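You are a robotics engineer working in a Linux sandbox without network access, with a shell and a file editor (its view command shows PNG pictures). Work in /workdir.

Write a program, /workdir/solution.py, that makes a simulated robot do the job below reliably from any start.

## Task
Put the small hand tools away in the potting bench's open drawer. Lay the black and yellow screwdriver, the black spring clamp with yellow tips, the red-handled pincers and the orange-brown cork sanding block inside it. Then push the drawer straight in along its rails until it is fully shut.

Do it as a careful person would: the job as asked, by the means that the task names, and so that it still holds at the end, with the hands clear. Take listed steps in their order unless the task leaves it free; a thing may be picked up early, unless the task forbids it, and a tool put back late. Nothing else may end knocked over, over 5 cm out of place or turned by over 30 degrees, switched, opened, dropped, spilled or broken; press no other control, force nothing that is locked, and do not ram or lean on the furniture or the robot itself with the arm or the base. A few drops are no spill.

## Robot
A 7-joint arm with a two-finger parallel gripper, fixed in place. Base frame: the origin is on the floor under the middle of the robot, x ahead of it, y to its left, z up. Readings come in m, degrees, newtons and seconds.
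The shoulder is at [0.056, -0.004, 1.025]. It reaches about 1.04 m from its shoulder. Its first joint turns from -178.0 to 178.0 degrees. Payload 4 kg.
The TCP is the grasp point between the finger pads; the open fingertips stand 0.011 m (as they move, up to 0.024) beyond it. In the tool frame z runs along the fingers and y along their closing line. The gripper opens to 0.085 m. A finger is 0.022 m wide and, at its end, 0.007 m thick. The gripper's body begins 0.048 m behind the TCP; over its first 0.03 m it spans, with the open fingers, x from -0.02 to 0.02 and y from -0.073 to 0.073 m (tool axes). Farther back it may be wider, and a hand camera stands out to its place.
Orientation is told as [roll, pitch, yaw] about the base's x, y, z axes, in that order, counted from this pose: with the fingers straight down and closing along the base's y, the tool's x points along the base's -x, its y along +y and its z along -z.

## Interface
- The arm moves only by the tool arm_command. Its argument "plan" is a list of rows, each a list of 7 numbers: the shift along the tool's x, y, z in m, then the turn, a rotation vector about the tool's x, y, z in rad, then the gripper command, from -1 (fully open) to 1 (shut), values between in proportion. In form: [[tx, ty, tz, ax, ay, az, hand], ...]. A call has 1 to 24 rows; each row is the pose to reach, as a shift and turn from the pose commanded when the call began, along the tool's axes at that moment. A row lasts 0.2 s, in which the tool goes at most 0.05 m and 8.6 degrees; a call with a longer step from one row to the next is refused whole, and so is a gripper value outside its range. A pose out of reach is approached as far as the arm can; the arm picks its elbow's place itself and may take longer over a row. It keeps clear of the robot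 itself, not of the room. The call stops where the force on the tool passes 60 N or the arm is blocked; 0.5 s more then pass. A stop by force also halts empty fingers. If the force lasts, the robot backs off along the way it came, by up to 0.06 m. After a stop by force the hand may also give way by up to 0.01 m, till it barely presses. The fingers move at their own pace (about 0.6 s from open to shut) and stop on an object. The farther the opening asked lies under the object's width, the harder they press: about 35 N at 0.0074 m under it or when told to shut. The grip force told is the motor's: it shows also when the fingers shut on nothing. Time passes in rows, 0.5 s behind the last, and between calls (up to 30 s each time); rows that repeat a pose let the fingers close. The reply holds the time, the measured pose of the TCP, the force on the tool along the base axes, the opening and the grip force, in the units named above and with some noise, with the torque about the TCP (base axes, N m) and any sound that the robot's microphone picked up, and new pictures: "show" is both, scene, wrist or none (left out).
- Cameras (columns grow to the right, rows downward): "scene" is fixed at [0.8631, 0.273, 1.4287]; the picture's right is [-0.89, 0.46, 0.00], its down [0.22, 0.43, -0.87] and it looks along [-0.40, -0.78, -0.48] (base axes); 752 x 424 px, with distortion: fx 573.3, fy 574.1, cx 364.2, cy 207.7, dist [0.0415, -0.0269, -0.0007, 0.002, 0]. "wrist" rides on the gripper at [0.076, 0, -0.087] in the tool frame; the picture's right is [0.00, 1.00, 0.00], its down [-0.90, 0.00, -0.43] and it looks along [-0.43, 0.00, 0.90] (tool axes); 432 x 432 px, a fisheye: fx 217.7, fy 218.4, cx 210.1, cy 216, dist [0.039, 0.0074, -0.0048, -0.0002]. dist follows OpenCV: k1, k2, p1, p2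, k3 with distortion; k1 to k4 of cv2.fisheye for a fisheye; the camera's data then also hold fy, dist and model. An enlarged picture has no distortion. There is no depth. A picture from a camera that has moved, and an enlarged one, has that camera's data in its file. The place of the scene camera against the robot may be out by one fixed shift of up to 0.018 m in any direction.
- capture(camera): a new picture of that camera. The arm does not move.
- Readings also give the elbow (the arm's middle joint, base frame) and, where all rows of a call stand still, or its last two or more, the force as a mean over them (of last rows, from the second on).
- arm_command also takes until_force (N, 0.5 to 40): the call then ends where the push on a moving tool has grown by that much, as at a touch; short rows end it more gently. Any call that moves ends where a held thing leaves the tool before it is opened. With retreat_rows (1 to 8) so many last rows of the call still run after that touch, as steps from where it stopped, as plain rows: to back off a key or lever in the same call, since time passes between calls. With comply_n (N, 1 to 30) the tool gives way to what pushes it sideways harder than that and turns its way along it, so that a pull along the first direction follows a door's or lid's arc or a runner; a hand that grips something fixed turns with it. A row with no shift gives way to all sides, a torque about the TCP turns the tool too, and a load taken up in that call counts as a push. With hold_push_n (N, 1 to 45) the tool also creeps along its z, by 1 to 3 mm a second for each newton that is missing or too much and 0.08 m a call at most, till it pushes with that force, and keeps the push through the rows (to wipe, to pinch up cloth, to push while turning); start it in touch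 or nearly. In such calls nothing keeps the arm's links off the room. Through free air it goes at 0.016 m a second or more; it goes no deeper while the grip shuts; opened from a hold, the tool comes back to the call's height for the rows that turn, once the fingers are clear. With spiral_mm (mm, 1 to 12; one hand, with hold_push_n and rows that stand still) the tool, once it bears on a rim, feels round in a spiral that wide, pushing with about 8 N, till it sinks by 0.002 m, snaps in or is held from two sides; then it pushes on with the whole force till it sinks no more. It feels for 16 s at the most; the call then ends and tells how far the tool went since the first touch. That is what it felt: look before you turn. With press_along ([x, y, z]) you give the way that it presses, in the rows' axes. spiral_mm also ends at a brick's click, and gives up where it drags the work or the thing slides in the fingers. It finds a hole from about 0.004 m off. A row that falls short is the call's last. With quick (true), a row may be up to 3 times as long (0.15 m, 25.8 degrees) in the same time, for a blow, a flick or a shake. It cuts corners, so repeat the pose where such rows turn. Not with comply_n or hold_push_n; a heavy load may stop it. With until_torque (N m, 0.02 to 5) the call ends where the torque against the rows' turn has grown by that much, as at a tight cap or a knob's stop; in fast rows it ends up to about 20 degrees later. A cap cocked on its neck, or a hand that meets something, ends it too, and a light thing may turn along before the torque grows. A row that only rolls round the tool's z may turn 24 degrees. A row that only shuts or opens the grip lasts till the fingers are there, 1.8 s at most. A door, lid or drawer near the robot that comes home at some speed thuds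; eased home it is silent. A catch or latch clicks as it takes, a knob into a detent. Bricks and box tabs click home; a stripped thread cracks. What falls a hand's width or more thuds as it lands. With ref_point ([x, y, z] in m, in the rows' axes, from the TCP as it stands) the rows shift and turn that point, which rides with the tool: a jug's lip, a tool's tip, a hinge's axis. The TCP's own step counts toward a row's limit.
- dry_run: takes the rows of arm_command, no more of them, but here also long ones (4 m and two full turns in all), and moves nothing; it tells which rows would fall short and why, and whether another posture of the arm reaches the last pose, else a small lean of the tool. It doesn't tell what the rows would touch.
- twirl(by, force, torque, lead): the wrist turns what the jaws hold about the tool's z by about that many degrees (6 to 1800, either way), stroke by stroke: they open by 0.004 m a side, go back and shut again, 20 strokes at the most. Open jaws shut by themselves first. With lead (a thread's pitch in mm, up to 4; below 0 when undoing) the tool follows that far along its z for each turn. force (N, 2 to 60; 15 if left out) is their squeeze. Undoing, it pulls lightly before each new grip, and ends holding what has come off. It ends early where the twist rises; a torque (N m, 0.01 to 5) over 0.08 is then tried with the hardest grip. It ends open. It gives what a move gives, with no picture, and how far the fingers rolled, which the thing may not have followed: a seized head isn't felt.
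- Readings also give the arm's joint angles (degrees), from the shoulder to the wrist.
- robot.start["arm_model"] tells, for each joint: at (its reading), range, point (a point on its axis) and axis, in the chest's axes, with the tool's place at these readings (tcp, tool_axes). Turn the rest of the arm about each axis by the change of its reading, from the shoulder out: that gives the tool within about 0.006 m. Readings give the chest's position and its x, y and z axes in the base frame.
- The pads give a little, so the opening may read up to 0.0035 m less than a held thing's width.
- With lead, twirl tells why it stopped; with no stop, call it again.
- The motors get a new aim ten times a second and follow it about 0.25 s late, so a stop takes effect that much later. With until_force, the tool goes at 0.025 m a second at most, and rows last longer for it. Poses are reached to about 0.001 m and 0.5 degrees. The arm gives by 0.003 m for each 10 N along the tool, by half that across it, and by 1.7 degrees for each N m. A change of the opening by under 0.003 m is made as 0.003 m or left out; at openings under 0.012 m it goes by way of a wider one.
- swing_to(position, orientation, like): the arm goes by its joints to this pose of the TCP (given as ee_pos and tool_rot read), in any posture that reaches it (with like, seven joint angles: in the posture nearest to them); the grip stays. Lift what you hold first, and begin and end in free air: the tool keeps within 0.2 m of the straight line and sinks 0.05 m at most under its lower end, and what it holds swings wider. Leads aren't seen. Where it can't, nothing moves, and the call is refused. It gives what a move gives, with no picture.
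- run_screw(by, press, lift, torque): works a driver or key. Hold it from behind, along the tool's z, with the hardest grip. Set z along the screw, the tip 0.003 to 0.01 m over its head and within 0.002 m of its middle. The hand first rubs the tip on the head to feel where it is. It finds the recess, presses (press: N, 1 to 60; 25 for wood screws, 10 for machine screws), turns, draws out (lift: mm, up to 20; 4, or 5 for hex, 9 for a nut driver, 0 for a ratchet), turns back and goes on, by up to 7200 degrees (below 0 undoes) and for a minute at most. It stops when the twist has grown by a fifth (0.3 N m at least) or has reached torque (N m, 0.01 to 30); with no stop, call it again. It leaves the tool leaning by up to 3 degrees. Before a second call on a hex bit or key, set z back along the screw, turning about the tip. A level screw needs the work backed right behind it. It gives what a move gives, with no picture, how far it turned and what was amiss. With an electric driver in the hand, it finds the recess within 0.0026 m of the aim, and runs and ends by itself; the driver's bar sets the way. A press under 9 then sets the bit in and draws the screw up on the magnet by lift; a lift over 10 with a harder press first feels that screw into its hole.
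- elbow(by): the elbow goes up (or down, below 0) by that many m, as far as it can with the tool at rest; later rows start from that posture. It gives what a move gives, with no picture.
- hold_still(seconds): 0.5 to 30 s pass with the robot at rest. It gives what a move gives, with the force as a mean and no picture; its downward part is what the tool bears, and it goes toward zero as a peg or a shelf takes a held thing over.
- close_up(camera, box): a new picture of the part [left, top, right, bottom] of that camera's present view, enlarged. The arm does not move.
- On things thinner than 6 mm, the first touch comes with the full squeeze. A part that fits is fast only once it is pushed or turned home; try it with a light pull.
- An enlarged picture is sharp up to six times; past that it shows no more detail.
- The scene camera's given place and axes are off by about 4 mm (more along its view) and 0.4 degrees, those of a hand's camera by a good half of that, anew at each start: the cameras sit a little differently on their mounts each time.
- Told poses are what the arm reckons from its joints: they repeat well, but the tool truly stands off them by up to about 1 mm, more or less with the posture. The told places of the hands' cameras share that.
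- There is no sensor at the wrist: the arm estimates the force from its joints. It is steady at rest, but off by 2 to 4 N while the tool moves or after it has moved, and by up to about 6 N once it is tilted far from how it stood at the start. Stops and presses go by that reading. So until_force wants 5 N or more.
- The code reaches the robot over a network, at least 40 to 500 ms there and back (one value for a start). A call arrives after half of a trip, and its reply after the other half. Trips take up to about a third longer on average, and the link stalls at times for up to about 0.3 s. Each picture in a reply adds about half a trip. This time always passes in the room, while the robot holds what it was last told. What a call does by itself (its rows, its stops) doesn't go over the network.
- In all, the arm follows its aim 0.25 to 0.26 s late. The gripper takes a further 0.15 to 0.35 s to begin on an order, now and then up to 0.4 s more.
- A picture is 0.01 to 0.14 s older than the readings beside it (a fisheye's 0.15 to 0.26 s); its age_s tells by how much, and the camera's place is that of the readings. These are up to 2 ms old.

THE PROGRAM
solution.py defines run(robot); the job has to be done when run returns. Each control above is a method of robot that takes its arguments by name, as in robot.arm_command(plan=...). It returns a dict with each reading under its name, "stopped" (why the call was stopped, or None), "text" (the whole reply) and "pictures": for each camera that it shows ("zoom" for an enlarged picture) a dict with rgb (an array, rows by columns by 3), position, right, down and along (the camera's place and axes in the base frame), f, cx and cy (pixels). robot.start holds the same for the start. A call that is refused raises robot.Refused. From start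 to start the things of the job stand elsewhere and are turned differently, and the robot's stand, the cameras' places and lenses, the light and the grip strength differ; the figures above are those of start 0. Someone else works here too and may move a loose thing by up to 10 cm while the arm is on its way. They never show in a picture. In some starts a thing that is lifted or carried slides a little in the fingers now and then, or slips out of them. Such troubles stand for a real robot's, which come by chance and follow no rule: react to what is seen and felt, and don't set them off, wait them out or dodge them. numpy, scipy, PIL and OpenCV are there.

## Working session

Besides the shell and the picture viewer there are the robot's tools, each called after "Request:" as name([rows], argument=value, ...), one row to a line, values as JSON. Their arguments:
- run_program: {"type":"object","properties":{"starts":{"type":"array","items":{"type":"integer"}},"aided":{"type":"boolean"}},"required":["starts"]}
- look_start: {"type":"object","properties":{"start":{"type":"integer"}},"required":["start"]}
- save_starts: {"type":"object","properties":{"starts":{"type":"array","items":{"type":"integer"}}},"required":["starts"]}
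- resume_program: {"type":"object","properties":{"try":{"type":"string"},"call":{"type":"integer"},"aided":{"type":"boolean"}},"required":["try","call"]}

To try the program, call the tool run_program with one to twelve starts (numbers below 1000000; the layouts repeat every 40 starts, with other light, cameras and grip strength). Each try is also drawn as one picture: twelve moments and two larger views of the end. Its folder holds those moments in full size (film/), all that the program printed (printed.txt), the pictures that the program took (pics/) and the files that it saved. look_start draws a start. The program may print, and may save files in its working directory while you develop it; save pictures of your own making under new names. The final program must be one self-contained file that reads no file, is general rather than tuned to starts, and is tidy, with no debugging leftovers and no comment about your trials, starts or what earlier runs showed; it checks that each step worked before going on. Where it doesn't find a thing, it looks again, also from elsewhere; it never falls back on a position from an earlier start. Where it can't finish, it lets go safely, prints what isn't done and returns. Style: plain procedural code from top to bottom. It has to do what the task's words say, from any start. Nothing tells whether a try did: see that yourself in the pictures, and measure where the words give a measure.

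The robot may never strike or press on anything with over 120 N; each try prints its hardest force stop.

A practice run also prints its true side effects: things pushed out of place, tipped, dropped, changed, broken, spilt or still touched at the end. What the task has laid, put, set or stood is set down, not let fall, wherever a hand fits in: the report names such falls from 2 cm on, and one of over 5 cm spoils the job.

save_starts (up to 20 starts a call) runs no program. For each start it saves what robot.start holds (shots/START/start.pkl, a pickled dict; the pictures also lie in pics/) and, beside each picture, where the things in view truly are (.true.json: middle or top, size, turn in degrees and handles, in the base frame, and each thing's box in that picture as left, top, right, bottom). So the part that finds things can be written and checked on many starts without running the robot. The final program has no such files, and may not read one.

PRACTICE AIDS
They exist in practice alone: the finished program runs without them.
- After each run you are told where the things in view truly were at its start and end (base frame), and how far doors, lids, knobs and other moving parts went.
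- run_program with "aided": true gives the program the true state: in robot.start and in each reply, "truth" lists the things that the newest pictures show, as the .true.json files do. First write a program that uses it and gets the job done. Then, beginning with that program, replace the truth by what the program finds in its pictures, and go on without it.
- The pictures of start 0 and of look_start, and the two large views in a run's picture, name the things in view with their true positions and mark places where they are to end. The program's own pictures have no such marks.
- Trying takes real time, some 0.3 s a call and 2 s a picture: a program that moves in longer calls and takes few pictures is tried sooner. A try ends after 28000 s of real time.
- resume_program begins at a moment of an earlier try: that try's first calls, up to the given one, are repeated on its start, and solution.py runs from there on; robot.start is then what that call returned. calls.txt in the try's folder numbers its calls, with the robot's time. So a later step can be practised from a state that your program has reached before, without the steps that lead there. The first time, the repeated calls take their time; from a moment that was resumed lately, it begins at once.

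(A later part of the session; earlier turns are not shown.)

```bash
cd /workdir && wc -l src/*.py logov.py && cat runs/011_start9/log.txt | head -150; ls runs/011_start9 runs/011_start9/pics | head -80
```

```text
  175 src/a_head.py
  183 src/b_shapes.py
   87 src/c_bench.py
  204 src/d_see.py
  242 src/e_plan.py
  147 src/f_move.py
  298 src/g_steps.py
   71 logov.py
 1407 total
1 13.0 swing_to<find_bench<do_job [  50.4 -149.9 1139.6] F [-0.2, -1.4, 1.3] w 0.0852 0.1 [ 70   6  10  86   2  68 -10]
   # fit_bench [37.  16.3  2.7] 0.48
   # refine_frame True err [-0.2 -0.6 -0.3] cam [-3.577 -0.427 -0.878]
3 15.3 travel<look_from<survey [-120.3 -210.3 1060.2] F [-0.2, -1.0, 0.5] w 0.0852 0.1 [ 81  10   1  96   8  55 -23]
5 18.7 travel<look_from<survey [ 198.8 -130.9 1061.2] F [-0.2, -1.8, 0.8] w 0.0852 0.2 [50 12 19 94 -8 55 12]
7 20.7 travel<look_from<survey [ 319.8   -0.8 1101.1] F [0.3, 0.1, -0.3] w 0.0852 0.0 [ 35  25  18  73 -19  54  22]
9 24.5 travel<look_from<survey [ -70.    29.8 1099.8] F [0.3, -0.9, 0.0] w 0.0852 0.1 [73 29 16 67 -4 54 -7]
   # fit_bench [-0.6  0.1 -0. ] 0.46
   # refine_frame True err [-0.5 -0.1 -0.3] cam [-3.482 -0.851 -0.992]
   # survey [scre [162.8  93.5  93.2] T 0.83/1.00 err[ 0.2  1.  -0.2]] [spri [-56.2  78.6  20.8] T 0.59/1.00 err[-1.8  1.8  1.5]] [pinc [ 75.3 138.6 274.4] T 0.82/1.00 err[-3.1 -0.3  0.1]] [sand [-91.9 214.7 139.7] T 0.65/1.00 err[-1.4 -1.4 -1.6]]
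   # choose_berth screwdriver (array([ 36., -78., 110.]), 'g0.727 slide 0.000 cost 0.9 grip 0.0', array([  0.,   0., -64.,   0.,  22.]), array([0., 0.]))
11 56.7 travel<reach_round:screwdriver<pick_up:screwdriver [ 165.7   41.5 1015. ] F [-1.2, -1.0, 1.9] w 0.0852 0.1 [ 43  58  14  19 -13 104  10]
   # follow_tools [scre [162.4  93.4  93.2] T 0.82/1.00 err[ 0.2  1.4 -0.2]]
13 63.8 straight<reach_round:screwdriver<pick_up:screwdriver [165.5  41.5 946.1] F [-1.0, -0.5, 1.9] w 0.05 0.0 [ 45  56  14  36 -12  89  11]
   # follow_tools [scre [162.4  93.   93.3] T 0.84/0.99 err[-0.2  1.5 -0. ]]
15 69.4 straight<reach_round:screwdriver<pick_up:screwdriver [165.3  41.1 905.4] F [-0.9, 0.0, 1.2] w 0.05 0.1 [ 45  56  13  42 -12  82  12]
16 71.1 set_opening<pick_up:screwdriver<stow:screwdriver [165.   41.1 905.3] F [-0.4, 0.0, 1.7] w 0.0288 40.8 [ 45  56  13  42 -11  82  12]
17 73.5 straight<pick_up:screwdriver<stow:screwdriver [164.8  41.8 961.4] F [-0.3, -1.1, 0.9] w 0.0288 41.0 [ 44  55  13  33 -11  92  11]
   # pick_up screwdriver True
   # held screwdriver [52.  2. 12.] tilt 0
19 76.0 travel<lay_down:screwdriver<stow:screwdriver [  54.5 -127.1  951.9] F [1.0, -0.1, -0.8] w 0.0288 40.8 [59 30 10 85 -6 66 17]
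   # held screwdriver [53.  1. 12.] tilt 0
21 83.0 straight<lay_down:screwdriver<stow:screwdriver [  53.8 -127.4  798.4] F [0.1, -0.3, 1.2] w 0.0288 41.3 [ 59  42  10  95 -10  44  20]
22 83.8 straight<lay_down:screwdriver<stow:screwdriver [  53.8 -127.3  798.5] F [0.3, -0.5, 1.1] w 0.0288 40.7 [ 59  42  10  95 -10  44  20]
   # held screwdriver [52.  1. 11.] tilt 2
24 87.8 straight<lay_down:screwdriver<stow:screwdriver [  53.6 -127.8  753. ] F [0.0, -0.5, 3.3] w 0.0288 40.3 [ 58  47   9  96 -10  38  21]
25 89.0 set_opening<let_go:screwdriver<lay_down:screwdriver [  53.3 -127.7  752.1] F [-0.2, -1.4, 0.7] w 0.036 0.2 [ 58  47   8  96 -10  38  21]
26 90.3 straight<let_go:screwdriver<lay_down:screwdriver [  53.6 -127.5  778.5] F [-1.1, -1.6, 1.7] w 0.036 0.1 [ 58  44   9  96 -10  41  20]
   # lay_down screwdriver True
27 93.1 straight<rise_clear<stow:screwdriver [  54.  -126.5  970. ] F [-0.2, 0.7, 0.4] w 0.036 0.0 [60 29 12 82 -6 69 17]
28 94.8 travel<look_from<stow:screwdriver [ 201.3 -128.4 1059.2] F [0.2, -0.9, 0.2] w 0.0852 0.1 [50 12 19 94 -9 55 13]
30 98.2 travel<look_from<stow:screwdriver [-118.6 -209.8 1061.8] F [0.0, -1.9, 0.7] w 0.0852 0.1 [ 83  10   4  96   6  55 -21]
   # follow_tools [scre [ 35.6 -76.  109.3] D 0.81/0.94 err[ 2.5 -0.4 -1.1]]
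   # choose_berth spring clamp (array([246.,   0., -90.]), 'g0.727 slide 0.072 cost 17.6 grip 3.6', array([  0.   , -10.001,  15.   ,   8.001,  22.   ]), array([ 8., 10.]))
32 111.7 travel<reach_round:spring clamp<pick_up:spring clamp [ -18.2   65.5 1018. ] F [-0.2, -1.0, 0.7] w 0.0852 0.1 [ 53  60  15  13 -26 102 -76]
   # follow_tools [spri [-55.6  78.8  20. ] T 0.70/1.00 err[-1.1  1.9  0.7]]
34 118.7 straight<reach_round:spring clamp<pick_up:spring clamp [-26.   81.4 947.8] F [0.7, -1.3, 1.6] w 0.0784 0.2 [ 54  62  15  23 -25  91 -74]
   # follow_tools [spri [-56.   78.5  20. ] T 0.67/1.00 err[-1.5  1.7  0.6]]
36 124.5 straight<reach_round:spring clamp<pick_up:spring clamp [-28.5  85.8 907.7] F [-0.1, -0.8, 1.5] w 0.0784 0.2 [ 55  63  14  28 -25  85 -72]
37 126.2 set_opening<pick_up:spring clamp<stow:spring clamp [-28.3  86.  908.9] F [0.4, -0.6, 1.5] w 0.0564 40.9 [ 55  63  14  28 -25  85 -72]
38 127.9 straight<pick_up:spring clamp<stow:spring clamp [-28.1  86.9 963.1] F [-0.7, 0.0, 0.8] w 0.0564 40.6 [ 53  66  14  12 -25  98 -77]
   # pick_up spring clamp True
   # held spring clamp [-23. -21.  24.] tilt 1
40 132.0 travel<lay_down:spring clamp<stow:spring clamp [ 243.8 -100.3  951.8] F [-1.3, 0.2, -1.1] w 0.0564 40.9 [  66   33   50   91  -26   56 -145]
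   # held spring clamp [-24. -23.  23.] tilt 2
42 138.9 straight<lay_down:spring clamp<stow:spring clamp [ 243.5 -100.3  799.1] F [-1.2, 0.0, 0.1] w 0.0564 40.4 [  59   45   39  101  -39   35 -136]
43 142.4 straight<lay_down:spring clamp<stow:spring clamp [243.  -28.3 798.7] F [-2.0, -0.6, -0.3] w 0.0564 41.2 [  59   52   40   86  -38   44 -142]
   # held spring clamp [-24. -23.  24.] tilt 2
45 146.5 straight<lay_down:spring clamp<stow:spring clamp [243.1 -27.5 755.9] F [0.0, -1.0, 5.6] w 0.0564 41.3 [  57   56   37   87  -41   38 -140]
46 148.6 set_opening<let_go:spring clamp<lay_down:spring clamp [243.1 -27.6 756. ] F [-0.4, -0.4, 0.9] w 0.0632 0.1 [  57   56   37   87  -41   38 -140]
47 149.8 straight<let_go:spring clamp<lay_down:spring clamp [239.9 -28.5 777.1] F [-1.8, 1.3, -0.2] w 0.0632 0.1 [  59   54   39   86  -39   41 -142]
   # lay_down spring clamp True
48 152.0 straight<rise_clear<stow:spring clamp [240.2 -29.8 970.5] F [-0.3, -0.4, 0.3] w 0.0632 0.0 [  62   41   48   74  -28   66 -150]
49 157.5 travel<look_from<stow:spring clamp [ 203.2 -123.9 1053.9] F [-0.2, 0.0, 0.5] w 0.0852 0.1 [43 13 10 94 -5 54 -2]
50 158.5 travel<look_from<stow:spring clamp [ 200.1 -130.9 1059.6] F [-1.0, -0.7, 0.3] w 0.0852 0.0 [41 11  8 95 -5 54 10]
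52 162.0 travel<look_from<stow:spring clamp [-118.6 -210.5 1060.2] F [0.0, -2.2, 0.9] w 0.0852 0.0 [ 74  10  -6  96  10  55 -25]
   # follow_tools [scre [ 35.6 -76.  109.3] D 0.81/0.94 err[ 2.5 -0.4 -1.1]] [spri [242.8   4.7 -89.2] D 0.59/0.70 err[-4.4 -4.7  0.5]]
   # choose_berth pincers (array([  48.,  -30., -140.]), 'g0.727 slide 0.063 cost 5.8 grip 0.7', array([180.013,  20.001,  -7.   ,   0.   ,  22.   ]), array([10., 20.]))
54 178.2 travel<reach_round:pincers<pick_up:pincers [  78.5  111.6 1011.9] F [-1.1, -1.7, -0.1] w 0.0852 0.0 [47 47 -2 44  1 68  0]
   # follow_tools [pinc [ 75.2 135.2 273.8] T 0.83/1.00 err[ 0.4 -0.7 -0.5]]
56 184.4 straight<reach_round:pincers<pick_up:pincers [ 77.  124.3 934.9] F [-0.7, -2.3, 1.4] w 0.0684 0.1 [48 52 -2 50  2 58 -1]
   # follow_tools [pinc [ 75.2 135.4 273.8] T 0.85/0.76 err[ 0.2 -0.7 -0.5]]
58 188.1 straight<reach_round:pincers<pick_up:pincers [ 76.6 124.9 905.6] F [-0.6, -0.5, 1.6] w 0.068 0.2 [48 53 -2 53  2 54 -1]
59 190.0 set_opening<pick_up:pincers<stow:pincers [ 76.6 125.  906.3] F [0.1, -0.8, 1.3] w 0.0432 40.8 [47 53 -2 53  2 54 -1]
60 191.8 straight<pick_up:pincers<stow:pincers [ 76.6 124.6 960.9] F [0.1, 0.7, -2.2] w 0.0408 39.0 [48 50 -2 47  2 62 -1]
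   # pick_up pincers True
   # held pincers [-0.  5. 32.] tilt 24
62 194.5 travel<lay_down:pincers<stow:pincers [  43.5 -102.2  954.1] F [0.3, -2.0, -0.5] w 0.0356 11.0 [ 80  24  25 100   6  41 -70]
   # held pincers [-54. -10.  97.] tilt 67
64 195.2 straight<lay_down:pincers<stow:pincers [  42.6 -101.8  952.2] F [-1.9, -0.7, -0.1] w 0.0 32.9 [ 80  25  25 100   6  41 -70] !! heard: thud stopped in row 1: the held thing left the tool; the commanded pose is now the measured one
   # lay_down pincers False
65 196.8 straight<rise_clear<stow:pincers [  41.7 -101.8  969.7] F [-0.3, -1.1, -0.1] w 0.0 32.5 [ 80  23  25  98   6  44 -70]
66 199.1 travel<look_from<stow:pincers [ 199.2 -130.  1059.3] F [-0.3, -0.8, 0.8] w 0.0848 0.1 [27 12 -9 94  1 54  4]
68 201.9 travel<look_from<stow:pincers [-121.1 -210.3 1060. ] F [0.4, 0.0, 1.0] w 0.0848 0.1 [ 59  12 -25  96  16  56 -30]
   # follow_tools [scre [ 33.2 -76.8 125.8] D 0.81/1.00 err[ 1.4 -1.  -0.5]] [spri [245.   4. -90.] D 0.59/0.70 err[-3.6 -2.5 -0.3]]
70 210.1 travel<look_from<stow:pincers [ -70.9   29.9 1099.4] F [0.1, -2.5, 1.0] w 0.0848 0.0 [ 54  30 -19  66  21  55 -22]
72 213.3 travel<look_from<stow:pincers [ 319.6   -0.2 1099.5] F [0.5, -0.2, 0.4] w 0.0848 0.0 [ 13  26 -19  72   5  52   6]
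   # find_missing [sand [-89.9 215.7 141.1] T 0.86/1.00 err[-0.5  0.6 -0.3]] [scre [ 33.2 -76.8 125.8] D 0.81/1.00 err[ 1.4 -1.  -0.5]] [spri [245.   4. -90.] D 0.59/0.70 err[-3.6 -2.5 -0.3]] [pinc [-92.5 -46.6 241.6] D 0.75/1.00 err[-3.4  5.1 -0.7] Z0.754 tilt169]
   # choose_berth sanding block (array([69., -3., 90.]), 'g0.727 slide 0.054 cost 3.9 grip 2.2', array([  0.   ,  40.003, -27.   ,   0.   ,  22.   ]), array([ 7., 40.]))
74 230.4 travel<reach_round:sanding block<pick_up:sanding block [ -54.3  186.1 1006.1] F [0.5, -1.7, -0.5] w 0.0848 0.0 [ 40  64 -37  27   5  64  46]
   # follow_tools [sand [-91.5 215.4 141. ] T 0.86/1.00 err[-1.4 -0.6 -0.3]]
76 234.6 straight<reach_round:sanding block<pick_up:sanding block [-76.3 202.  950.1] F [1.5, -2.7, -0.5] w 0.0848 0.1 [ 42  68 -36  26   5  60  46]
   # follow_tools [sand [-91.3 215.9 141.2] T 0.84/0.76 err[-1.6 -0.1 -0.1]]
78 238.3 straight<reach_round:sanding block<pick_up:sanding block [-76.  202.6 904.8] F [0.6, -1.4, 2.4] w 0.0848 0.0 [ 41  70 -36  32   5  54  48]
79 240.2 set_opening<pick_up:sanding block<stow:sanding block [-76.1 202.6 905.5] F [0.7, -1.4, 2.4] w 0.062 40.1 [ 41  70 -36  31   5  54  48]
80 242.0 straight<pick_up:sanding block<stow:sanding block [-76.  202.3 960.4] F [0.2, -0.7, -0.9] w 0.062 40.9 [ 42  68 -36  24   5  61  46]
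   # pick_up sanding block True
   # held sanding block [ 8.  1. 20.] tilt 0
82 245.4 travel<lay_down:sanding block<stow:sanding block [ 66.4 -78.4 954.9] F [-0.2, -0.1, -1.3] w 0.062 41.4 [ 87  22  36 119  18   5 -27]
   # held sanding block [ 7.  2. 23.] tilt 8
84 252.3 straight<lay_down:sanding block<stow:sanding block [ 66.3 -77.7 800.9] F [-0.4, -1.3, -0.8] w 0.062 40.7 [ 85  46  36 126  13 -23 -33]
85 255.1 straight<lay_down:sanding block<stow:sanding block [ 66.9 -23.6 801.3] F [0.0, -0.8, -1.4] w 0.062 40.8 [ 79  47  32 116  16 -16 -33]
   # held sanding block [ 6.  2. 23.] tilt 8
87 259.5 straight<lay_down:sanding block<stow:sanding block [ 66.  -22.2 760.6] F [1.0, -2.4, 0.6] w 0.062 41.3 [ 80  54  32 116  12 -23 -33] !! stopped in row 16: the force on the tool changed by as much as was asked; the commanded pose now lies on the row's line, as far along as the tool got
88 261.0 set_opening<let_go:sanding block<lay_down:sanding block [ 66.6 -23.8 760. ] F [0.5, -2.2, -0.1] w 0.0696 0.0 [ 79  54  32 116  13 -22 -33]
89 262.4 straight<let_go:sanding block<lay_down:sanding block [ 62.2 -23.2 789.7] F [-0.3, -0.7, -1.5] w 0.0696 0.0 [ 80  49  32 116  14 -18 -32]
   # lay_down sanding block True
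90 264.3 straight<rise_clear<stow:sanding block [ 62.2 -21.8 969.8] F [-0.5, -1.0, -0.3] w 0.0696 0.1 [ 76  25  24 107  18  13 -26]
91 266.1 travel<look_from<stow:sanding block [ 198.4 -127.6 1062.9] F [1.0, 0.4, 1.0] w 0.0852 0.0 [41 12  7 93 -4 56  8]
93 268.8 travel<look_from<stow:sanding block [-120.1 -209.7 1059. ] F [0.3, -0.7, 1.0] w 0.0852 0.0 [ 71  11 -11  96  12  56 -27]
   # follow_tools [scre [ 33.2 -76.8 125.8] D 0.81/1.00 err[ 1.4 -1.  -0.5]] [spri [245.   4. -90.] D 0.59/0.70 err[-3.6 -2.5 -0.3]] [pinc [-92.5 -46.6 241.6] D 0.75/1.00 err[-3.4  5.1 -0.7] Z0.754 tilt169] [sand [64.9 -1.7 90.1] D 0.86/0.97 err[-2.5 -2.6 -0.2]]
95 280.4 travel<shut_drawer<do_job [   0.6 -315.8  958. ] F [0.3, -0.2, 1.1] w 0.0204 0.1 [ 62   6  -8 118   4  51 -28]
96 287.9 straight<shut_drawer<do_job [   1.  -316.5  788.1] F [0.5, -0.1, 2.1] w 0.0204 0.0 [ 69  29   0 133  11  14 -35]
97 293.7 straight<shut_drawer<do_job [   0.2 -187.9  787.2] F [-2.4, -2.6, 1.9] w 0.0204 0.5 [ 58  37  -5 110  10  28 -26]
98 299.9 straight<shut_drawer<do_job [  0.3 -47.1 777.3] F [-2.8, -2.8, -2.4] w 0.0204 0.4 [ 80  48  24 117   9 -20 -33]
99 304.5 straight<shut_drawer<do_job [  0.9  16.1 773. ] F [-0.2, -1.8, -0.4] w 0.0204 0.0 [ 73  51  19 104  12 -10 -32] !! heard: click stopped in row 19: the force on the tool changed by as much as was asked; the commanded pose now lies on the row's line, as far along as the tool got
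100 305.9 straight<shut_drawer<do_job [  1.3 -83.8 772.5] F [1.5, -1.2, -0.3] w 0.0204 0.1 [ 82  47  25 123   6 -24 -31]
101 308.0 straight<rise_clear<shut_drawer [  1.3 -85.1 969.9] F [-0.1, -1.0, -1.2] w 0.0204 0.1 [ 86  19  28 115   9  11 -26]
   # shut_drawer True [-0.     0.012  0.778]
runs/011_start9:
calls.txt
film
film.png
log.pkl
log.txt
pics
printed.txt
solution.py

runs/011_start9/pics:
000_scene.json
000_scene.png
000_wrist.json
000_wrist.png
003_wrist.json
003_wrist.png
005_wrist.json
005_wrist.png
008_wrist.json
008_wrist.png
010_wrist.json
010_wrist.png
013_wrist.json
013_wrist.png
016_wrist.json
016_wrist.png
019_wrist.json
019_wrist.png
024_wrist.json
024_wrist.png
027_wrist.json
027_wrist.png
031_wrist.json
031_wrist.png
039_wrist.json
039_wrist.png
041_wrist.json
041_wrist.png
044_wrist.json
044_wrist.png
047_wrist.json
047_wrist.png
052_wrist.json
052_wrist.png
054_wrist.json
054_wrist.png
058_wrist.json
058_wrist.png
067_wrist.json
067_wrist.png
069_wrist.json
069_wrist.png
072_wrist.json
072_wrist.png
074_wrist.json
074_wrist.png
079_wrist.json
079_wrist.png
081_wrist.json
081_wrist.png
086_wrist.json
086_wrist.png
088_wrist.json
088_wrist.png
091_wrist.json
091_wrist.png
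093_wrist.json
093_wrist.png
096_wrist.json
096_wrist.png
098_wrist.json
098_wrist.png
102_wrist.json
102_wrist.png
105_wrist.json
105_wrist.png
108_wrist.json
108_wrist.png
115_wrist.json
```

```bash
cd /workdir && cat src/a_head.py src/b_shapes.py src/e_plan.py
```

```text
"""Put four hand tools into the potting bench's open drawer and push the drawer shut.

Once the bench is found, all geometry is in the bench frame: the origin lies under the middle of
the open drawer, x runs along the bench to the right, y along the rails into the bench, z up.
Lengths are in metres and angles in radians, unless a name says otherwise.
"""
import functools
import itertools
from types import SimpleNamespace as Record

import cv2
import numpy as np
from scipy import ndimage, optimize
from scipy.spatial.transform import Rotation

# ---------------------------------------------------------------- sizes of things

TOP_Z, UNDER_Z, EDGE_Y = 0.88, 0.849, 0.017         # worktop: face, underside, front edge
FLOOR_Z, RIM_Z, HALF_WIDTH = 0.727, 0.808, 0.309    # drawer: floor, top of its sides, inside
PANEL_Y, PANEL_Z, FRONT_Y = (-0.226, -0.208), 0.835, -0.202   # its front panel and inner wall
HANDLE_Y, HANDLE_Z = -0.273, 0.778                  # the face of its handle
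RECESS = 0.057                                      # the shut panel lies this far behind the edge

# Boxes as (x0, x1, y0, y1, top).
DRAWER_WALLS = [(-0.33, 0.33, PANEL_Y[0], FRONT_Y, PANEL_Z), (-0.07, 0.07, HANDLE_Y, FRONT_Y, 0.785),
                (-0.33, -HALF_WIDTH, FRONT_Y, 0.2, RIM_Z), (HALF_WIDTH, 0.33, FRONT_Y, 0.2, RIM_Z)]
WORKTOP = (-0.43, 1.2, EDGE_Y, 0.62, TOP_Z)
VICE = [(-0.375, -0.207, 0.02, 0.155, 0.895), (-0.335, -0.247, 0.02, 0.15, 0.96),
        (-0.333, -0.249, -0.035, 0.09, 1.022), (-0.356, -0.226, 0.012, 0.075, 1.022),
        (-0.375, -0.207, -0.066, -0.044, 0.94)]

# A tool lies along its own x. Its strokes are (colour, half width, half height, centre line) and
# are mirrored in y. It is gripped across at one of `grips`, where it is `width` wide, with the
# fingertips `tip_gap` over the ground. The rolls are those about its long axis that the hand may
# have at picking it up and may add at laying it down.
TOOLS = {
    "screwdriver": Record(
        height=0.026, width=0.028, balance=-0.04, grips=(-0.064, -0.078, -0.091), tip_gap=0.0025,
        pick_roll_deg=(0, 10, 20, 30), lay_roll_deg=(0, 12, 24), least_score=0.6, symmetry=1,
        strokes=[("steel", 0.003, 0.003, [(0.0, 0), (0.1, 0)]),
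                 ("dark", 0.0103, 0.0095, [(-0.03, 0), (-0.002, 0)]),
                 ("dark", 0.0127, 0.0115, [(-0.047, 0), (-0.03, 0)]),
                 ("yellow", 0.0138, 0.0125, [(-0.074, 0), (-0.047, 0)]),
                 ("dark", 0.0127, 0.011, [(-0.097, 0), (-0.074, 0)])]),
    "spring clamp": Record(
        height=0.025, width=0.056, balance=0.003, grips=(0.015,), tip_gap=0.0025,
        pick_roll_deg=(0, 4, 8), lay_roll_deg=(0, 7, 13), least_score=0.38, symmetry=1,
        strokes=[("steel", 0.007, 0.008, [(0.005, 0), (0.005, 0.015)]),
                 ("dark", 0.0065, 0.0115, [(0.065, 0.009), (0.054, 0.016), (0.04, 0.019),
                                           (0.015, 0.0205), (-0.02, 0.025), (-0.06, 0.035)]),
                 ("yellow", 0.0055, 0.0095, [(-0.032, 0.037), (-0.076, 0.041)]),
                 ("yellow", 0.007, 0.0105, [(0.057, 0), (0.075, 0)])]),
    "pincers": Record(
        height=0.014, width=0.046, balance=-0.005, grips=(-0.007,), tip_gap=0.0005,
        pick_roll_deg=(0, 4), lay_roll_deg=(0, 9, 18), least_score=0.52, symmetry=1,
        strokes=[("dark", 0.004, 0.005, [(0.025, 0.0125), (0.048, 0.0095), (0.063, 0.002)]),
                 ("dark", 0.0095, 0.007, [(0.062, 0), (0.081, 0)]),
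                 ("dark", 0.004, 0.007, [(0.079, 0.007), (0.091, 0.0145), (0.103, 0.009), (0.104, 0)]),
                 ("red", 0.0062, 0.0065, [(0.025, 0.0125), (-0.03, 0.017), (-0.107, 0.02)])]),
    "sanding block": Record(
        height=0.03, width=0.062, balance=0.0, grips=(-0.012, -0.027, 0.003, -0.042, 0.018), tip_gap=0.004,
        pick_roll_deg=(0, 5, 10), lay_roll_deg=(0, 8, 16), least_score=0.57, symmetry=2,
        strokes=[("cork", 0.031, 0.015, [(-0.055, 0), (0.055, 0)])]),
}

SHOULDER = np.array([0.058, 0.0, 1.025])            # in the base frame
UPPER_ARM, FOREARM, HAND_LENGTH = 0.421, 0.3145, 0.3095
MAX_OPENING, RELEASE_PLAY = 0.085, 0.007
MAX_STRETCH = 0.731                                 # shoulder to wrist
MAP_AREA, MAP_CELL, GAP_UNIT = (-0.54, 0.9, -0.45, 0.63), 0.003, 0.00025
DRAWER_AREA = (-0.33, 0.33, -0.23, 0.11)
UP = np.array([0.0, 0.0, 1.0])


# ---------------------------------------------------------------- geometry

def wrap(angle):
    return (angle + np.pi) % (2 * np.pi) - np.pi


def turn(axis, angle):
    """Rotation matrix about the x, y or z axis."""
    i, j = {"x": (1, 2), "y": (2, 0), "z": (0, 1)}[axis]
    matrix = np.eye(3)
    matrix[i, i] = matrix[j, j] = np.cos(angle)
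    matrix[j, i], matrix[i, j] = np.sin(angle), -np.sin(angle)
    return matrix


def placed(points, pose, z=0.0):
    """Points of a thing that stands at pose (x, y, yaw) on the level z."""
    return np.asarray(points) @ turn("z", pose[2]).T + [pose[0], pose[1], z]


def along_line(corners, spacing):
    """Points along a polyline, no farther apart than spacing."""
    corners = np.asarray(corners, float)
    parts = [np.linspace(a, b, int(np.linalg.norm(b - a) / spacing) + 1, endpoint=False)
             for a, b in zip(corners, corners[1:])]
    return np.vstack(parts + [corners[-1:]])


def level_grid(area, z, cell):
    """The points of a level sheet over area (x0, x1, y0, y1); rows run along y, columns along x."""
    x, y = np.meshgrid(np.arange(area[0], area[1], cell), np.arange(area[2], area[3], cell))
    return np.dstack([x, y, np.full(x.shape, z)])


def fill_hull(image, pixels, value):
    hull = cv2.convexHull(np.round(np.asarray(pixels) * 16).astype(np.int32))
    cv2.fillConvexPoly(image, hull, value, cv2.LINE_8, 4)


def ramp(value, low, high):
    return np.clip((value - low) / (high - low), 0, 1)


def climb(score, guess, steps):
    """The nearby maximum of score, and its value."""
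    steps = np.asarray(steps, float)
    simplex = np.vstack([np.zeros(len(steps)), np.eye(len(steps))])
    best = optimize.minimize(lambda d: -score(guess + d * steps), simplex[0], method="Nelder-Mead",
                             options={"initial_simplex": simplex, "xatol": 0.03, "fatol": 1e-3})
    return guess + best.x * steps, -best.fun


# ---------------------------------------------------------------- pictures

def in_frame(picture, frame):
    """The picture with its camera told in the frame (x, y, yaw)."""
    axes = turn("z", frame[2])
    moved = {key: np.asarray(picture[key]) @ axes for key in ("right", "down", "along")}
    moved["position"] = (np.asarray(picture["position"]) - [frame[0], frame[1], 0]) @ axes
    return {**picture, **moved}


def project(picture, points):
    """Columns and rows at which points show, and whether they are in the field of view."""
    rays = points - picture["position"]
    x, y, z = rays @ picture["right"], rays @ picture["down"], rays @ picture["along"]
    k = picture.get("dist", np.zeros(5))
    radius = np.hypot(x, y) + 1e-9
    angle = np.arctan2(radius, z)
    if picture.get("model") == "fisheye":
        scale = angle * np.polyval([k[3], k[2], k[1], k[0], 1], angle ** 2) / radius
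        x, y = x * scale, y * scale
    else:
        x, y = x / np.maximum(z, 0.01), y / np.maximum(z, 0.01)
        r2 = np.minimum(x * x + y * y, 2.0)
        scale = np.polyval([k[4], k[1], k[0], 1], r2)
        x, y = (x * scale + 2 * k[2] * x * y + k[3] * (r2 + 2 * x * x),
                y * scale + 2 * k[3] * x * y + k[2] * (r2 + 2 * y * y))
    column = picture["cx"] + picture["f"] * x
    row = picture["cy"] + picture.get("fy", picture["f"]) * y
    rows, columns = picture["rgb"].shape[:2]
    inside = (angle < 1.05) & (column > 1) & (column < columns - 2) & (row > 1) & (row < rows - 2)
    return column.astype(np.float32), row.astype(np.float32), inside


def sample(picture, points, layer="rgb"):
    """The picture's values at a 2-D array of points, and where these are in view and not behind the hand."""
    column, row, seen = project(picture, points)
    if "hand" in picture:
        seen &= cv2.remap(picture["hand"], column, row, cv2.INTER_NEAREST) == 0
    values = cv2.remap(picture[layer], column, row, cv2.INTER_LINEAR, borderMode=cv2.BORDER_REPLICATE)
    return values.astype(np.float32), seen


def speckle_of(rgb):
    """How speckled a picture is round each pixel, as opposed to plain or striped: from 0 to 1."""
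    grey = np.log(cv2.GaussianBlur(rgb[..., 1:].mean(2, np.float32), (0, 0), 0.7) + 60)
    speckle = cv2.medianBlur(np.sqrt(np.abs(cv2.cornerMinEigenVal(grey, 5))), 5)
    return ramp(speckle / float(np.clip(np.median(speckle[rgb.max(2) > 120]), 0.004, 0.008)), 1.7, 3.5)


# ---------------------------------------------------------------- shapes of the hand and the tools

def tip_reach(opening):
    """How far the fingertips stand beyond the TCP; they swing on links of 57 mm."""
    return 0.0245 - 0.057 + np.sqrt(0.057 ** 2 - (opening / 2 - 0.0055) ** 2)


@functools.cache
def hand_pieces(opening, spacing=0.014):
    """Points on the hand's convex pieces, in its own frame: two fingers, two linkages, the rest."""
    y, z = opening / 2, tip_reach(opening)
    knuckle = (0.062 + 0.11 * opening, -0.064 - 0.33 * opening)
    finger = [(y, z - 0.04), (y, z), (y + 0.007, z), (y + 0.012, z - 0.008), (y + 0.013, z - 0.04)]
    linkage = [(0.005, -0.085), (y + 0.003, z - 0.042), (y + 0.031, z - 0.044), knuckle, (0.04, -0.1)]
    palm = [(0.043, -0.085), (0.028, -0.05), (-0.028, -0.05), (-0.043, -0.085)]
    box = [(-0.03, -0.085), (-0.056, -0.085), (-0.056, -0.124)]
    camera = [(0.066, -0.097), (0.088, -0.085), (0.099, -0.107)]
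    housing = [(0.035, -0.14), (0.079, -0.14), (0.079, -0.168)]
    pieces = []
    for outline, half, side in [(finger, 0.011, 1), (finger, 0.011, -1), (linkage, 0.016, 1),
                                (linkage, 0.016, -1), (palm, 0.02, 1)]:
        rim = along_line(outline, spacing) * [side, 1]
        pieces.append(np.vstack([np.insert(rim, 0, x, 1) for x in (-half, half)]))
    for outline, half in [(box, 0.018), (camera, 0.016), (housing, 0.046)]:
        rim = along_line(outline, spacing)
        pieces.append(np.vstack([np.insert(rim, 1, y, 1) for y in along_line([[-half], [half]], 1.5 * spacing)]))
    for back in along_line([[0.1], [0.14], [0.33]], 2 * spacing)[:, 0]:
        radius = np.interp(back, (0.2, 0.3), (0.039, 0.06))
        pieces.append(np.array([turn("z", a) @ [radius, 0, -back] for a in np.arange(10) * np.pi / 5]))
    return pieces


def hand_mask(picture, position, axes, opening):
    """The pixels of a wrist picture that the hand itself covers."""
    mask = np.zeros(picture["rgb"].shape[:2], np.uint8)
    for piece in hand_pieces(opening)[:5]:
        column, row, _ = project(picture, piece @ axes.T + position)
        fill_hull(mask, np.clip(np.c_[column, row], -3000, 3000), 1)
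    margin = int(0.025 * picture["f"])
    return cv2.dilate(mask, np.ones((2 * margin + 1, 2 * margin + 1), np.uint8))


@functools.cache
def tool_pieces(name):
    """The colours and corners of a tool's convex pieces, about its middle."""
    colours, corners = [], []
    for colour, half_width, half_height, line in TOOLS[name].strokes:
        bevel = 1.0 if colour == "cork" else 0.45
        section = [(a * w * half_width, b * h * half_height)
                   for w, h in ((1, bevel), (bevel, 1)) for a in (-1, 1) for b in (-1, 1)]
        for side in (1, -1) if any(y for _, y in line) else (1,):
            ends = np.array([(x, side * y, 0) for x, y in line])
            for a, b in zip(ends, ends[1:]):
                across = np.cross(UP, b - a) / np.linalg.norm(b - a)
                colours.append(colour)
                corners.append([end + across * w + UP * h for end in (a, b) for w, h in section])
    return colours, np.array(corners)


@functools.cache
def tool_outline(name):
    """Points round a tool's footprint, in order, at the height of its middle."""
    image = np.zeros((200, 320), np.uint8)
    for corners in tool_pieces(name)[1]:
        fill_hull(image, corners[:, :2] * 1000 + (160, 100), 1)
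    image = np.maximum.accumulate(image, 0) & np.maximum.accumulate(image[::-1], 0)[::-1]
    contour = max(cv2.findContours(image, cv2.RETR_EXTERNAL, cv2.CHAIN_APPROX_NONE)[0], key=len)
    corners = (cv2.approxPolyDP(contour, 1.2, True)[:, 0] - (160, 100)) / 1000
    return np.insert(along_line([*corners, corners[0]], 0.009), 2, 0, 1)


@functools.cache
def tool_footprint(name):
    """Points on a tool's outline and on its centre line."""
    outline = tool_outline(name)
    return np.vstack([outline, along_line([(outline[:, 0].min(), 0, 0), (outline[:, 0].max(), 0, 0)], 0.02)])


# ---------------------------------------------------------------- free room

def map_cells(points, area=MAP_AREA):
    return (np.asarray(points)[..., :2] - (area[0], area[2])) / MAP_CELL


def box_heights(boxes):
    """A height map of the boxes."""
    heights = np.zeros(level_grid(MAP_AREA, 0, MAP_CELL).shape[:2], np.float32)
    for x0, x1, y0, y1, top in sorted(boxes, key=lambda box: box[4]):
        fill_hull(heights, map_cells(list(itertools.product((x0, x1), (y0, y1)))), top)
    return heights


def with_tools(heights, sightings):
    """The height map with the tools drawn in where they were seen."""
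    for name, lying in sightings.items():
        layer = np.zeros_like(heights)
        outline = map_cells(placed(tool_outline(name), lying.pose))
        cv2.fillPoly(layer, [np.round(outline).astype(np.int32)], lying.ground + TOOLS[name].height)
        heights = np.maximum(heights, layer)
    return heights


def free_room(heights, ground, area=MAP_AREA):
    """For each level of a height map above the ground, the distances to what stands that high."""
    heights = np.where(heights > ground + 0.001, np.ceil(heights / 0.004) * 0.004, 0)
    levels = np.unique(heights[heights > 0])
    gaps = np.full((len(levels) + 1, *heights.shape), 255, np.uint8)
    for gap, level in zip(gaps, levels):
        cells = cv2.distanceTransform((heights < level).astype(np.uint8), cv2.DIST_L2, 5)
        gap[:] = np.minimum(cells * (MAP_CELL / GAP_UNIT), 255)
    return Record(levels=levels + 0.006, gaps=gaps, area=area)


def clearance(room, points):
    """The least sideways distance from each set of points to anything about as high as they are."""
    cells = (map_cells(points, room.area) + 0.5).astype(int)
    level = np.searchsorted(room.levels, points[..., 2])
    _, rows, columns = room.gaps.shape
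    return room.gaps[level, cells[..., 1].clip(0, rows - 1), cells[..., 0].clip(0, columns - 1)].min(-1) * GAP_UNIT


def clearance_over(room, points, spots):
    """The clearance of one set of points, shifted to each spot of a level grid of map cells."""
    points = points + spots[0, 0]
    cells = (map_cells(points, room.area) + 0.5).astype(int)
    level = np.searchsorted(room.levels, points[:, 2])
    windows = np.lib.stride_tricks.sliding_window_view(room.gaps, spots.shape[:2], (1, 2))
< truncated lines 303-332 >
...urned from facing away from the shoulder."""
    return wrap(lean_and_spin(axes)[1] - bearing(job, position))


def arm_strain(job, position, axes):
    """The cost of holding the hand so with the elbow up; infinite beyond the joints' ends."""
    wrist = position - HAND_LENGTH * axes[:, 2] - job.shoulder
    stretch = np.linalg.norm(wrist, axis=-1)
    fold = np.arccos(np.clip((stretch ** 2 + FOREARM ** 2 - UPPER_ARM ** 2) / (2 * stretch * FOREARM), -1, 1))
    slope = np.arcsin(wrist[..., 2] / stretch) - fold
    outward = wrist[..., :2] @ axes[:2, 2] / np.linalg.norm(wrist[..., :2], axis=-1)
    bend_deg = np.degrees(np.arccos(np.clip(np.cos(slope) * outward + np.sin(slope) * axes[2, 2], -1, 1)))
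    twist_deg = np.degrees(np.abs(twist(job, position, axes)))
    cost = (2 * ramp(stretch, 0.69, MAX_STRETCH) ** 2 + 2 * ramp(stretch, 0.36, 0.29) ** 2
            + 2 * ramp(bend_deg, 85, 110) ** 2 + 2 * ramp(twist_deg, 100, 170) ** 2)
    possible = (stretch > 0.29) & (stretch < MAX_STRETCH) & (bend_deg < 110) & (twist_deg < 170)
    return np.where(possible, cost, np.inf)


def drawn_in(job, position, axes):
    """The position, drawn level toward the shoulder as far as the arm's length demands."""
    wrist = position - HAND_LENGTH * axes[:, 2] - job.shoulder
    radius = np.hypot(wrist[0], wrist[1])
    allowed = np.sqrt(max(MAX_STRETCH ** 2 - wrist[2] ** 2, 0.01))
    return position - wrist * [1, 1, 0] * max(0.0, 1 - allowed / radius)


# ---------------------------------------------------------------- choosing grips and places

RAKE_OPENING = 0.05
GOOD_GRIP = 5.0         # a grip that costs more is worth drawing the tool nearer for
PAD_OUTLINE = along_line([(-0.011, 0, -0.037), (-0.011, 0, 0), (0.011, 0, 0), (0.011, 0, -0.037)], 0.001)
SLIDE_HEIGHT = 0.045    # a tool passes under the worktop's edge this high over the drawer's floor


def both_ways(degrees):
    return np.radians(sorted({sign * value for value in degrees for sign in (-1, 1)}))


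def between_pads(axes):
    """The steepest way up that keeps a thing between the pads."""
    way = UP - axes[:, 1] * axes[2, 1]
    return way / way[2]


def make_grip(job, name, lying, room, style):
    """The grip of that style on a lying tool, or None if it cannot be had.

    `position` and `axes` are the hand's when shut; `hold` tells the same about the tool's middle.
    While it is open, a rolled hand must stand higher by `rise`.
    """
    tool = TOOLS[name]
    flip, pitch, station, roll, play = style
    hold_axes = turn("x", roll) @ turn("z", flip) @ turn("x", np.pi) @ turn("y", pitch)
    opening = min(tool.width + play, MAX_OPENING)
    lowest, lowest_open = [(np.vstack(hand_pieces(width, 1)[:4]) @ hold_axes[2]).min()
                           for width in (tool.width, opening)]
    way_up = between_pads(hold_axes)
    offset = way_up * (tool.tip_gap - tool.height / 2 - lowest)
    pad = (PAD_OUTLINE + tip_reach(tool.width) * UP) @ hold_axes.T + offset
    offset[0] += station - (pad[:, 0] + 300 * pad[:, 2] ** 2).min()
    position = placed(offset, lying.pose, lying.ground + tool.height / 2)
    axes = turn("z", lying.pose[2]) @ hold_axes
    strain = float(arm_strain(job, position + 0.015 * UP, axes))
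    if strain > 99 or (np.vstack(hand_pieces(opening, 1)[4:]) @ axes[2]).min() + offset[2] < tool.height / 2 + 0.012:
        return None
    rise = max(lowest - lowest_open, 0) * between_pads(axes)
    hand = np.vstack(hand_pieces(opening)) @ axes.T + position + rise
    gap = clearance(room, np.vstack([hand, hand + between_pads(axes) * (tool.height + 0.015)]))
    if gap < 0.003:
        return None
    cost = (strain + crowding(gap) + (pitch / 0.55) ** 2 * 0.025 / tool.height + (0.022 - play) * 200
            + (roll * tool.width / tool.height / 0.2) ** 2 + ((station - tool.grips[0]) / 0.025) ** 2
            + 1.5 * job.failures.count((name, flip, pitch)))
    return Record(position=position, axes=axes, opening=opening, rise=rise, hold=(offset, hold_axes),
                  cost=cost, style=style)


def grips_for(job, name, lying, room):
    """The possible grips on a lying tool, best first."""
    tool = TOOLS[name]
    grips = []
    for basis in itertools.product((0, np.pi), np.radians(np.arange(-40, 61, 10)), tool.grips):
        variants = [make_grip(job, name, lying, room, (*basis, roll, play))
                    for roll in both_ways(tool.pick_roll_deg) for play in (0.022, 0.012)]
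        grips += sorted(filter(None, variants), key=lambda grip: grip.cost)[:1]
    return sorted(grips, key=lambda grip: grip.cost)[:20]


def stances_for(name, grips):
    """The ways to tilt a gripped tool about its long axis so that it barely settles when let go."""
    tool = TOOLS[name]
    body = tool_pieces(name)[1].reshape(-1, 3)
    pieces = hand_pieces(tool.width + RELEASE_PLAY, 1)
    stances = []
    for grip, roll in itertools.product(grips, both_ways(tool.lay_roll_deg)):
        offset, axes = turn("x", roll) @ grip.hold[0], turn("x", roll) @ grip.hold[1]
        fingers, rest = [(np.vstack(part) @ axes[2]).min() + offset[2] for part in (pieces[:2], pieces[2:])]
        middle = -min((body @ turn("x", roll)[2]).min(), fingers, rest - 0.008)
        settling = max(middle - tool.height / 2, 0)
        if settling < 0.011:
            cost = grip.cost + (settling / 0.006) ** 2 + abs(roll)
            stances.append(Record(grip=grip, offset=offset + middle * UP, axes=axes, cost=cost))
    return stances


def floor_spots(name, yaw, rooms, spots):
    """For a tool so turned, the cost of lying at each spot and how far it must slide in to get there."""
    outline = placed(tool_footprint(name), (0, 0, yaw))
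    passable = clearance_over(rooms.whole, outline + (SLIDE_HEIGHT + 0.01) * UP, spots)
    entries = []
    for rows in range(0, 34, 3):
        gaps = np.vstack([np.zeros((rows, spots.shape[1])), passable[:len(spots) - rows]])
        entries.append(crowding(gaps - 0.002) + 10 * rows * MAP_CELL)
    costs = crowding(clearance_over(rooms.floor, outline, spots)) + np.min(entries, 0)
    return costs, np.argmin(entries, 0) * 3 * MAP_CELL


def berths_for(job, name, grips, rooms):
    """The ways to lay a tool in the drawer with one of these grips, best first."""
    tool = TOOLS[name]
    opening = tool.width + RELEASE_PLAY
    corners, surface = np.vstack(hand_pieces(opening, 1)), np.vstack(hand_pieces(opening))
    spots = level_grid((-0.285, 0.286, -0.186, 0.06), rooms.ground, MAP_CELL)
    stances = stances_for(name, grips)
    berths = {}
    for yaw in np.radians(np.arange(-180, 180, 10)) if stances else ():
        spot_costs, slides = floor_spots(name, yaw, rooms, spots)
        free = spot_costs < 20
        places, slides = spots[free], slides[free]
        costs, hand_costs = np.full((2, len(stances), len(places)), np.inf)
        for k, stance in enumerate(stances if len(places) else ()):
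            offset, axes = turn("z", yaw) @ stance.offset, turn("z", yaw) @ stance.axes
            swing = twist(job, np.zeros(3), axes) - twist(job, stance.grip.position, stance.grip.axes)
            gaps = clearance_over(rooms.whole, corners @ axes.T + offset, spots)[free]
            fits = gaps >= 0.003
            if fits.any():
                strain = arm_strain(job, places[fits] + offset + [[0 * UP], [0.19 * UP]], axes).mean(0)
                costs[k, fits], hand_costs[k, fits] = stance.cost + 0.4 * abs(swing) + strain, crowding(gaps[fits])
        costs += spot_costs[free]
        totals, best = (costs + hand_costs).min(0), (costs + hand_costs).argmin(0)
        for i in np.argsort(totals)[:(totals < 40).sum()]:
            key = (yaw, places[i, 0] // 0.012, places[i, 1] // 0.012)
            if key not in berths:
                stance = stances[best[i]]
                berths[key] = Record(pose=np.array([*places[i, :2], yaw]), ground=rooms.ground, slide=slides[i], grip=stance.grip,
                                     position=places[i] + turn("z", yaw) @ stance.offset,
                                     axes=turn("z", yaw) @ stance.axes, cost=costs[best[i], i], rank=totals[i])
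    berths = sorted(berths.values(), key=lambda berth: berth.rank)[:900]
    for berth in berths:
        hand = surface @ berth.axes.T + berth.position
        stages = [hand + [0, -berth.slide, SLIDE_HEIGHT], hand, hand + between_pads(berth.axes) * tool.height]
        berth.cost += crowding(clearance(rooms.whole, np.vstack(stages)))
        berth.outline = placed(tool_outline(name), berth.pose, rooms.ground)
        berth.fingers = np.vstack(hand_pieces(opening, 1)[:4]) @ berth.axes.T + berth.position
    return sorted((berth for berth in berths if berth.cost < 60), key=lambda berth: berth.cost)


def spread_out(berths, costs, count):
    """Indices of the cheapest berths that differ markedly from one another."""
    chosen = {}
    for i in np.argsort(costs):
        chosen.setdefault(tuple(berths[i].pose // (0.016, 0.024, 0.3)), i)
        if len(chosen) == count:
            break
    return list(chosen.values())


def arrange(choices):
    """One berth from each list, so that the tools and the fingers that lay them keep clear of each other."""
    points = [np.array([np.vstack([b.outline, b.fingers]) for b in berths], np.float32) for berths in choices]
    blank = np.zeros(level_grid(DRAWER_AREA, 0, MAP_CELL).shape[:2], np.float32)
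    beam = [([], 0.0, [np.array([berth.cost for berth in berths]) for berths in choices])]
    for index, berths in enumerate(choices):
        hindrance, grown = {}, []
        for laid, spent, costs in beam:
            for i in spread_out(berths, costs[0], 200 if index == 0 else 30):
                if i not in hindrance:
                    outline = np.round(map_cells(berths[i].outline, DRAWER_AREA)).astype(np.int32)
                    room = free_room(cv2.fillPoly(blank.copy(), [outline], FLOOR_Z + 0.03), FLOOR_Z, DRAWER_AREA)
                    hindrance[i] = [crowding(clearance(room, later)) for later in points[index + 1:]]
                grown.append((laid + [berths[i]], spent + costs[0][i], [c + h for c, h in zip(costs[1:], hindrance[i])]))
        beam = sorted(grown, key=lambda state: state[1] + sum(costs.min() for costs in state[2]))[:30]
    return beam[0][0], beam[0][1]


def rake_for(job, name, lying, heights):
    """The best way to hook the fingers behind a far tool and draw it within reach, or None."""
    tool = TOOLS[name]
    room, room_before = free_room(heights, TOP_Z), free_room(with_tools(heights, {name: lying}), TOP_Z)
    hand = np.vstack(hand_pieces(RAKE_OPENING))
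    outline = tool_outline(name)
    half_width = outline[np.abs(outline[:, 0] - tool.balance) < 0.045, 1].max()
    middle = placed([tool.balance, 0, 0], lying.pose, TOP_Z)
    heading = lying.pose[2] + np.copysign(np.pi / 2, wrap(bearing(job, middle) - lying.pose[2]))
    outward = turn("z", heading)[:, 0]
    rakes = []
    for slant, distance in itertools.product(both_ways((0, 12, 24)), np.arange(0.03, 0.2, 0.015)):
        pull = turn("z", slant) @ outward * -distance
        stages = np.linspace(0, 1, 12)[:, None, None] * pull
        gaps = clearance(room, placed(tool_footprint(name), lying.pose, TOP_Z) + stages)
        after = Record(pose=lying.pose + pull, ground=TOP_Z, quality=0.0)
        grips = [make_grip(job, name, after, room, (flip, pitch, tool.grips[0], roll, 0.022))
                 for flip in (0, np.pi) for pitch in both_ways((0, 10, 20, 30, 40))
                 for roll in both_ways(tool.pick_roll_deg[:2])]
        if not any(grips) or gaps[1:].min() < min(0.004, gaps[0]) or middle[1] + pull[1] < EDGE_Y + 0.05:
            continue
        cost = min(grip.cost for grip in grips if grip) + 15 * distance + (slant / 0.3) ** 2
        for lean, spare in itertools.product(np.radians((25, 32, 39, 46, 53)), (0.014, 0.022)):
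            axes = hand_axes(outward[:2] * lean, heading)
            tips = np.vstack(hand_pieces(RAKE_OPENING)[:2]) @ axes.T
            tip = tips[tips[:, 2] < tips[:, 2].min() + 1e-4].mean(0)
            behind = half_width + 0.72 * tool.height * np.tan(lean) + spare
            position = middle + outward * behind + 0.28 * tool.height * UP - tip
            points = hand @ axes.T + position
            gap = clearance(room, points + stages).min()
            if min(gap, clearance(room_before, points)) >= 0.003:
                total = cost + crowding(gap) + lean - 50 * spare + arm_strain(job, position + 0.05 * UP, axes)
                rakes.append(Record(position=position, axes=axes, pull=pull, after=after, cost=total))
    return min((rake for rake in rakes if rake.cost < 99), key=lambda rake: rake.cost, default=None)


def heights_without(job, names):
    """The height map of everything known, leaving out these tools."""
    others = {name: lying for name, lying in job.sightings.items() if name not in names}
    return with_tools(np.maximum(job.drawer, job.bench), others)


def drawer_rooms(job, names, ground):
    """The free room for laying a tool on this level of the drawer once these tools are out of the way."""
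    stowed = {name: lying for name, lying in job.sightings.items() if lying.ground < TOP_Z and name not in names}
    return Record(ground=ground, floor=free_room(with_tools(job.drawer, stowed), ground),
                  whole=free_room(heights_without(job, names), ground))


def way_to_fetch(job, name, gone):
    """The grips on a tool once the tools `gone` are away, and the rake that has to come first, if any."""
    heights = heights_without(job, [*gone, name])
    lying = job.sightings[name]
    room = free_room(heights, lying.ground)
    grips = grips_for(job, name, lying, room)
    if lying.ground == TOP_Z and (not grips or grips[0].cost > GOOD_GRIP):
        rake = rake_for(job, name, lying, heights)
        if rake and (not grips or rake.cost < grips[0].cost):
            return grips_for(job, name, rake.after, room), rake
    return grips, None


def later_berths(job, first, waiting):
    """For each tool that is still to come after the first, the berths that it could have."""
    gone, choices = [first], []
    for name in waiting:
        if name != first and name in job.sightings:
            grips, _ = way_to_fetch(job, name, gone)
            gone.append(name)
            choices.append(berths_for(job, name, grips[:12], drawer_rooms(job, gone, FLOOR_Z)))
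    return [berths for berths in choices if berths]


def choose_berth(job, name, grips, later):
    """The best berth that leaves room for later tools; on top of other things only if the floor is full."""
    for ground in (FLOOR_Z, FLOOR_Z + 0.016, FLOOR_Z + 0.03):
        berths = [berth for berth in berths_for(job, name, grips, drawer_rooms(job, [name], ground))
                  if all(np.linalg.norm(berth.position - other.position) > 0.025 for other in job.refused_berths)]
        if berths:
            return arrange([berths, *later])[0][0]
    return None
```

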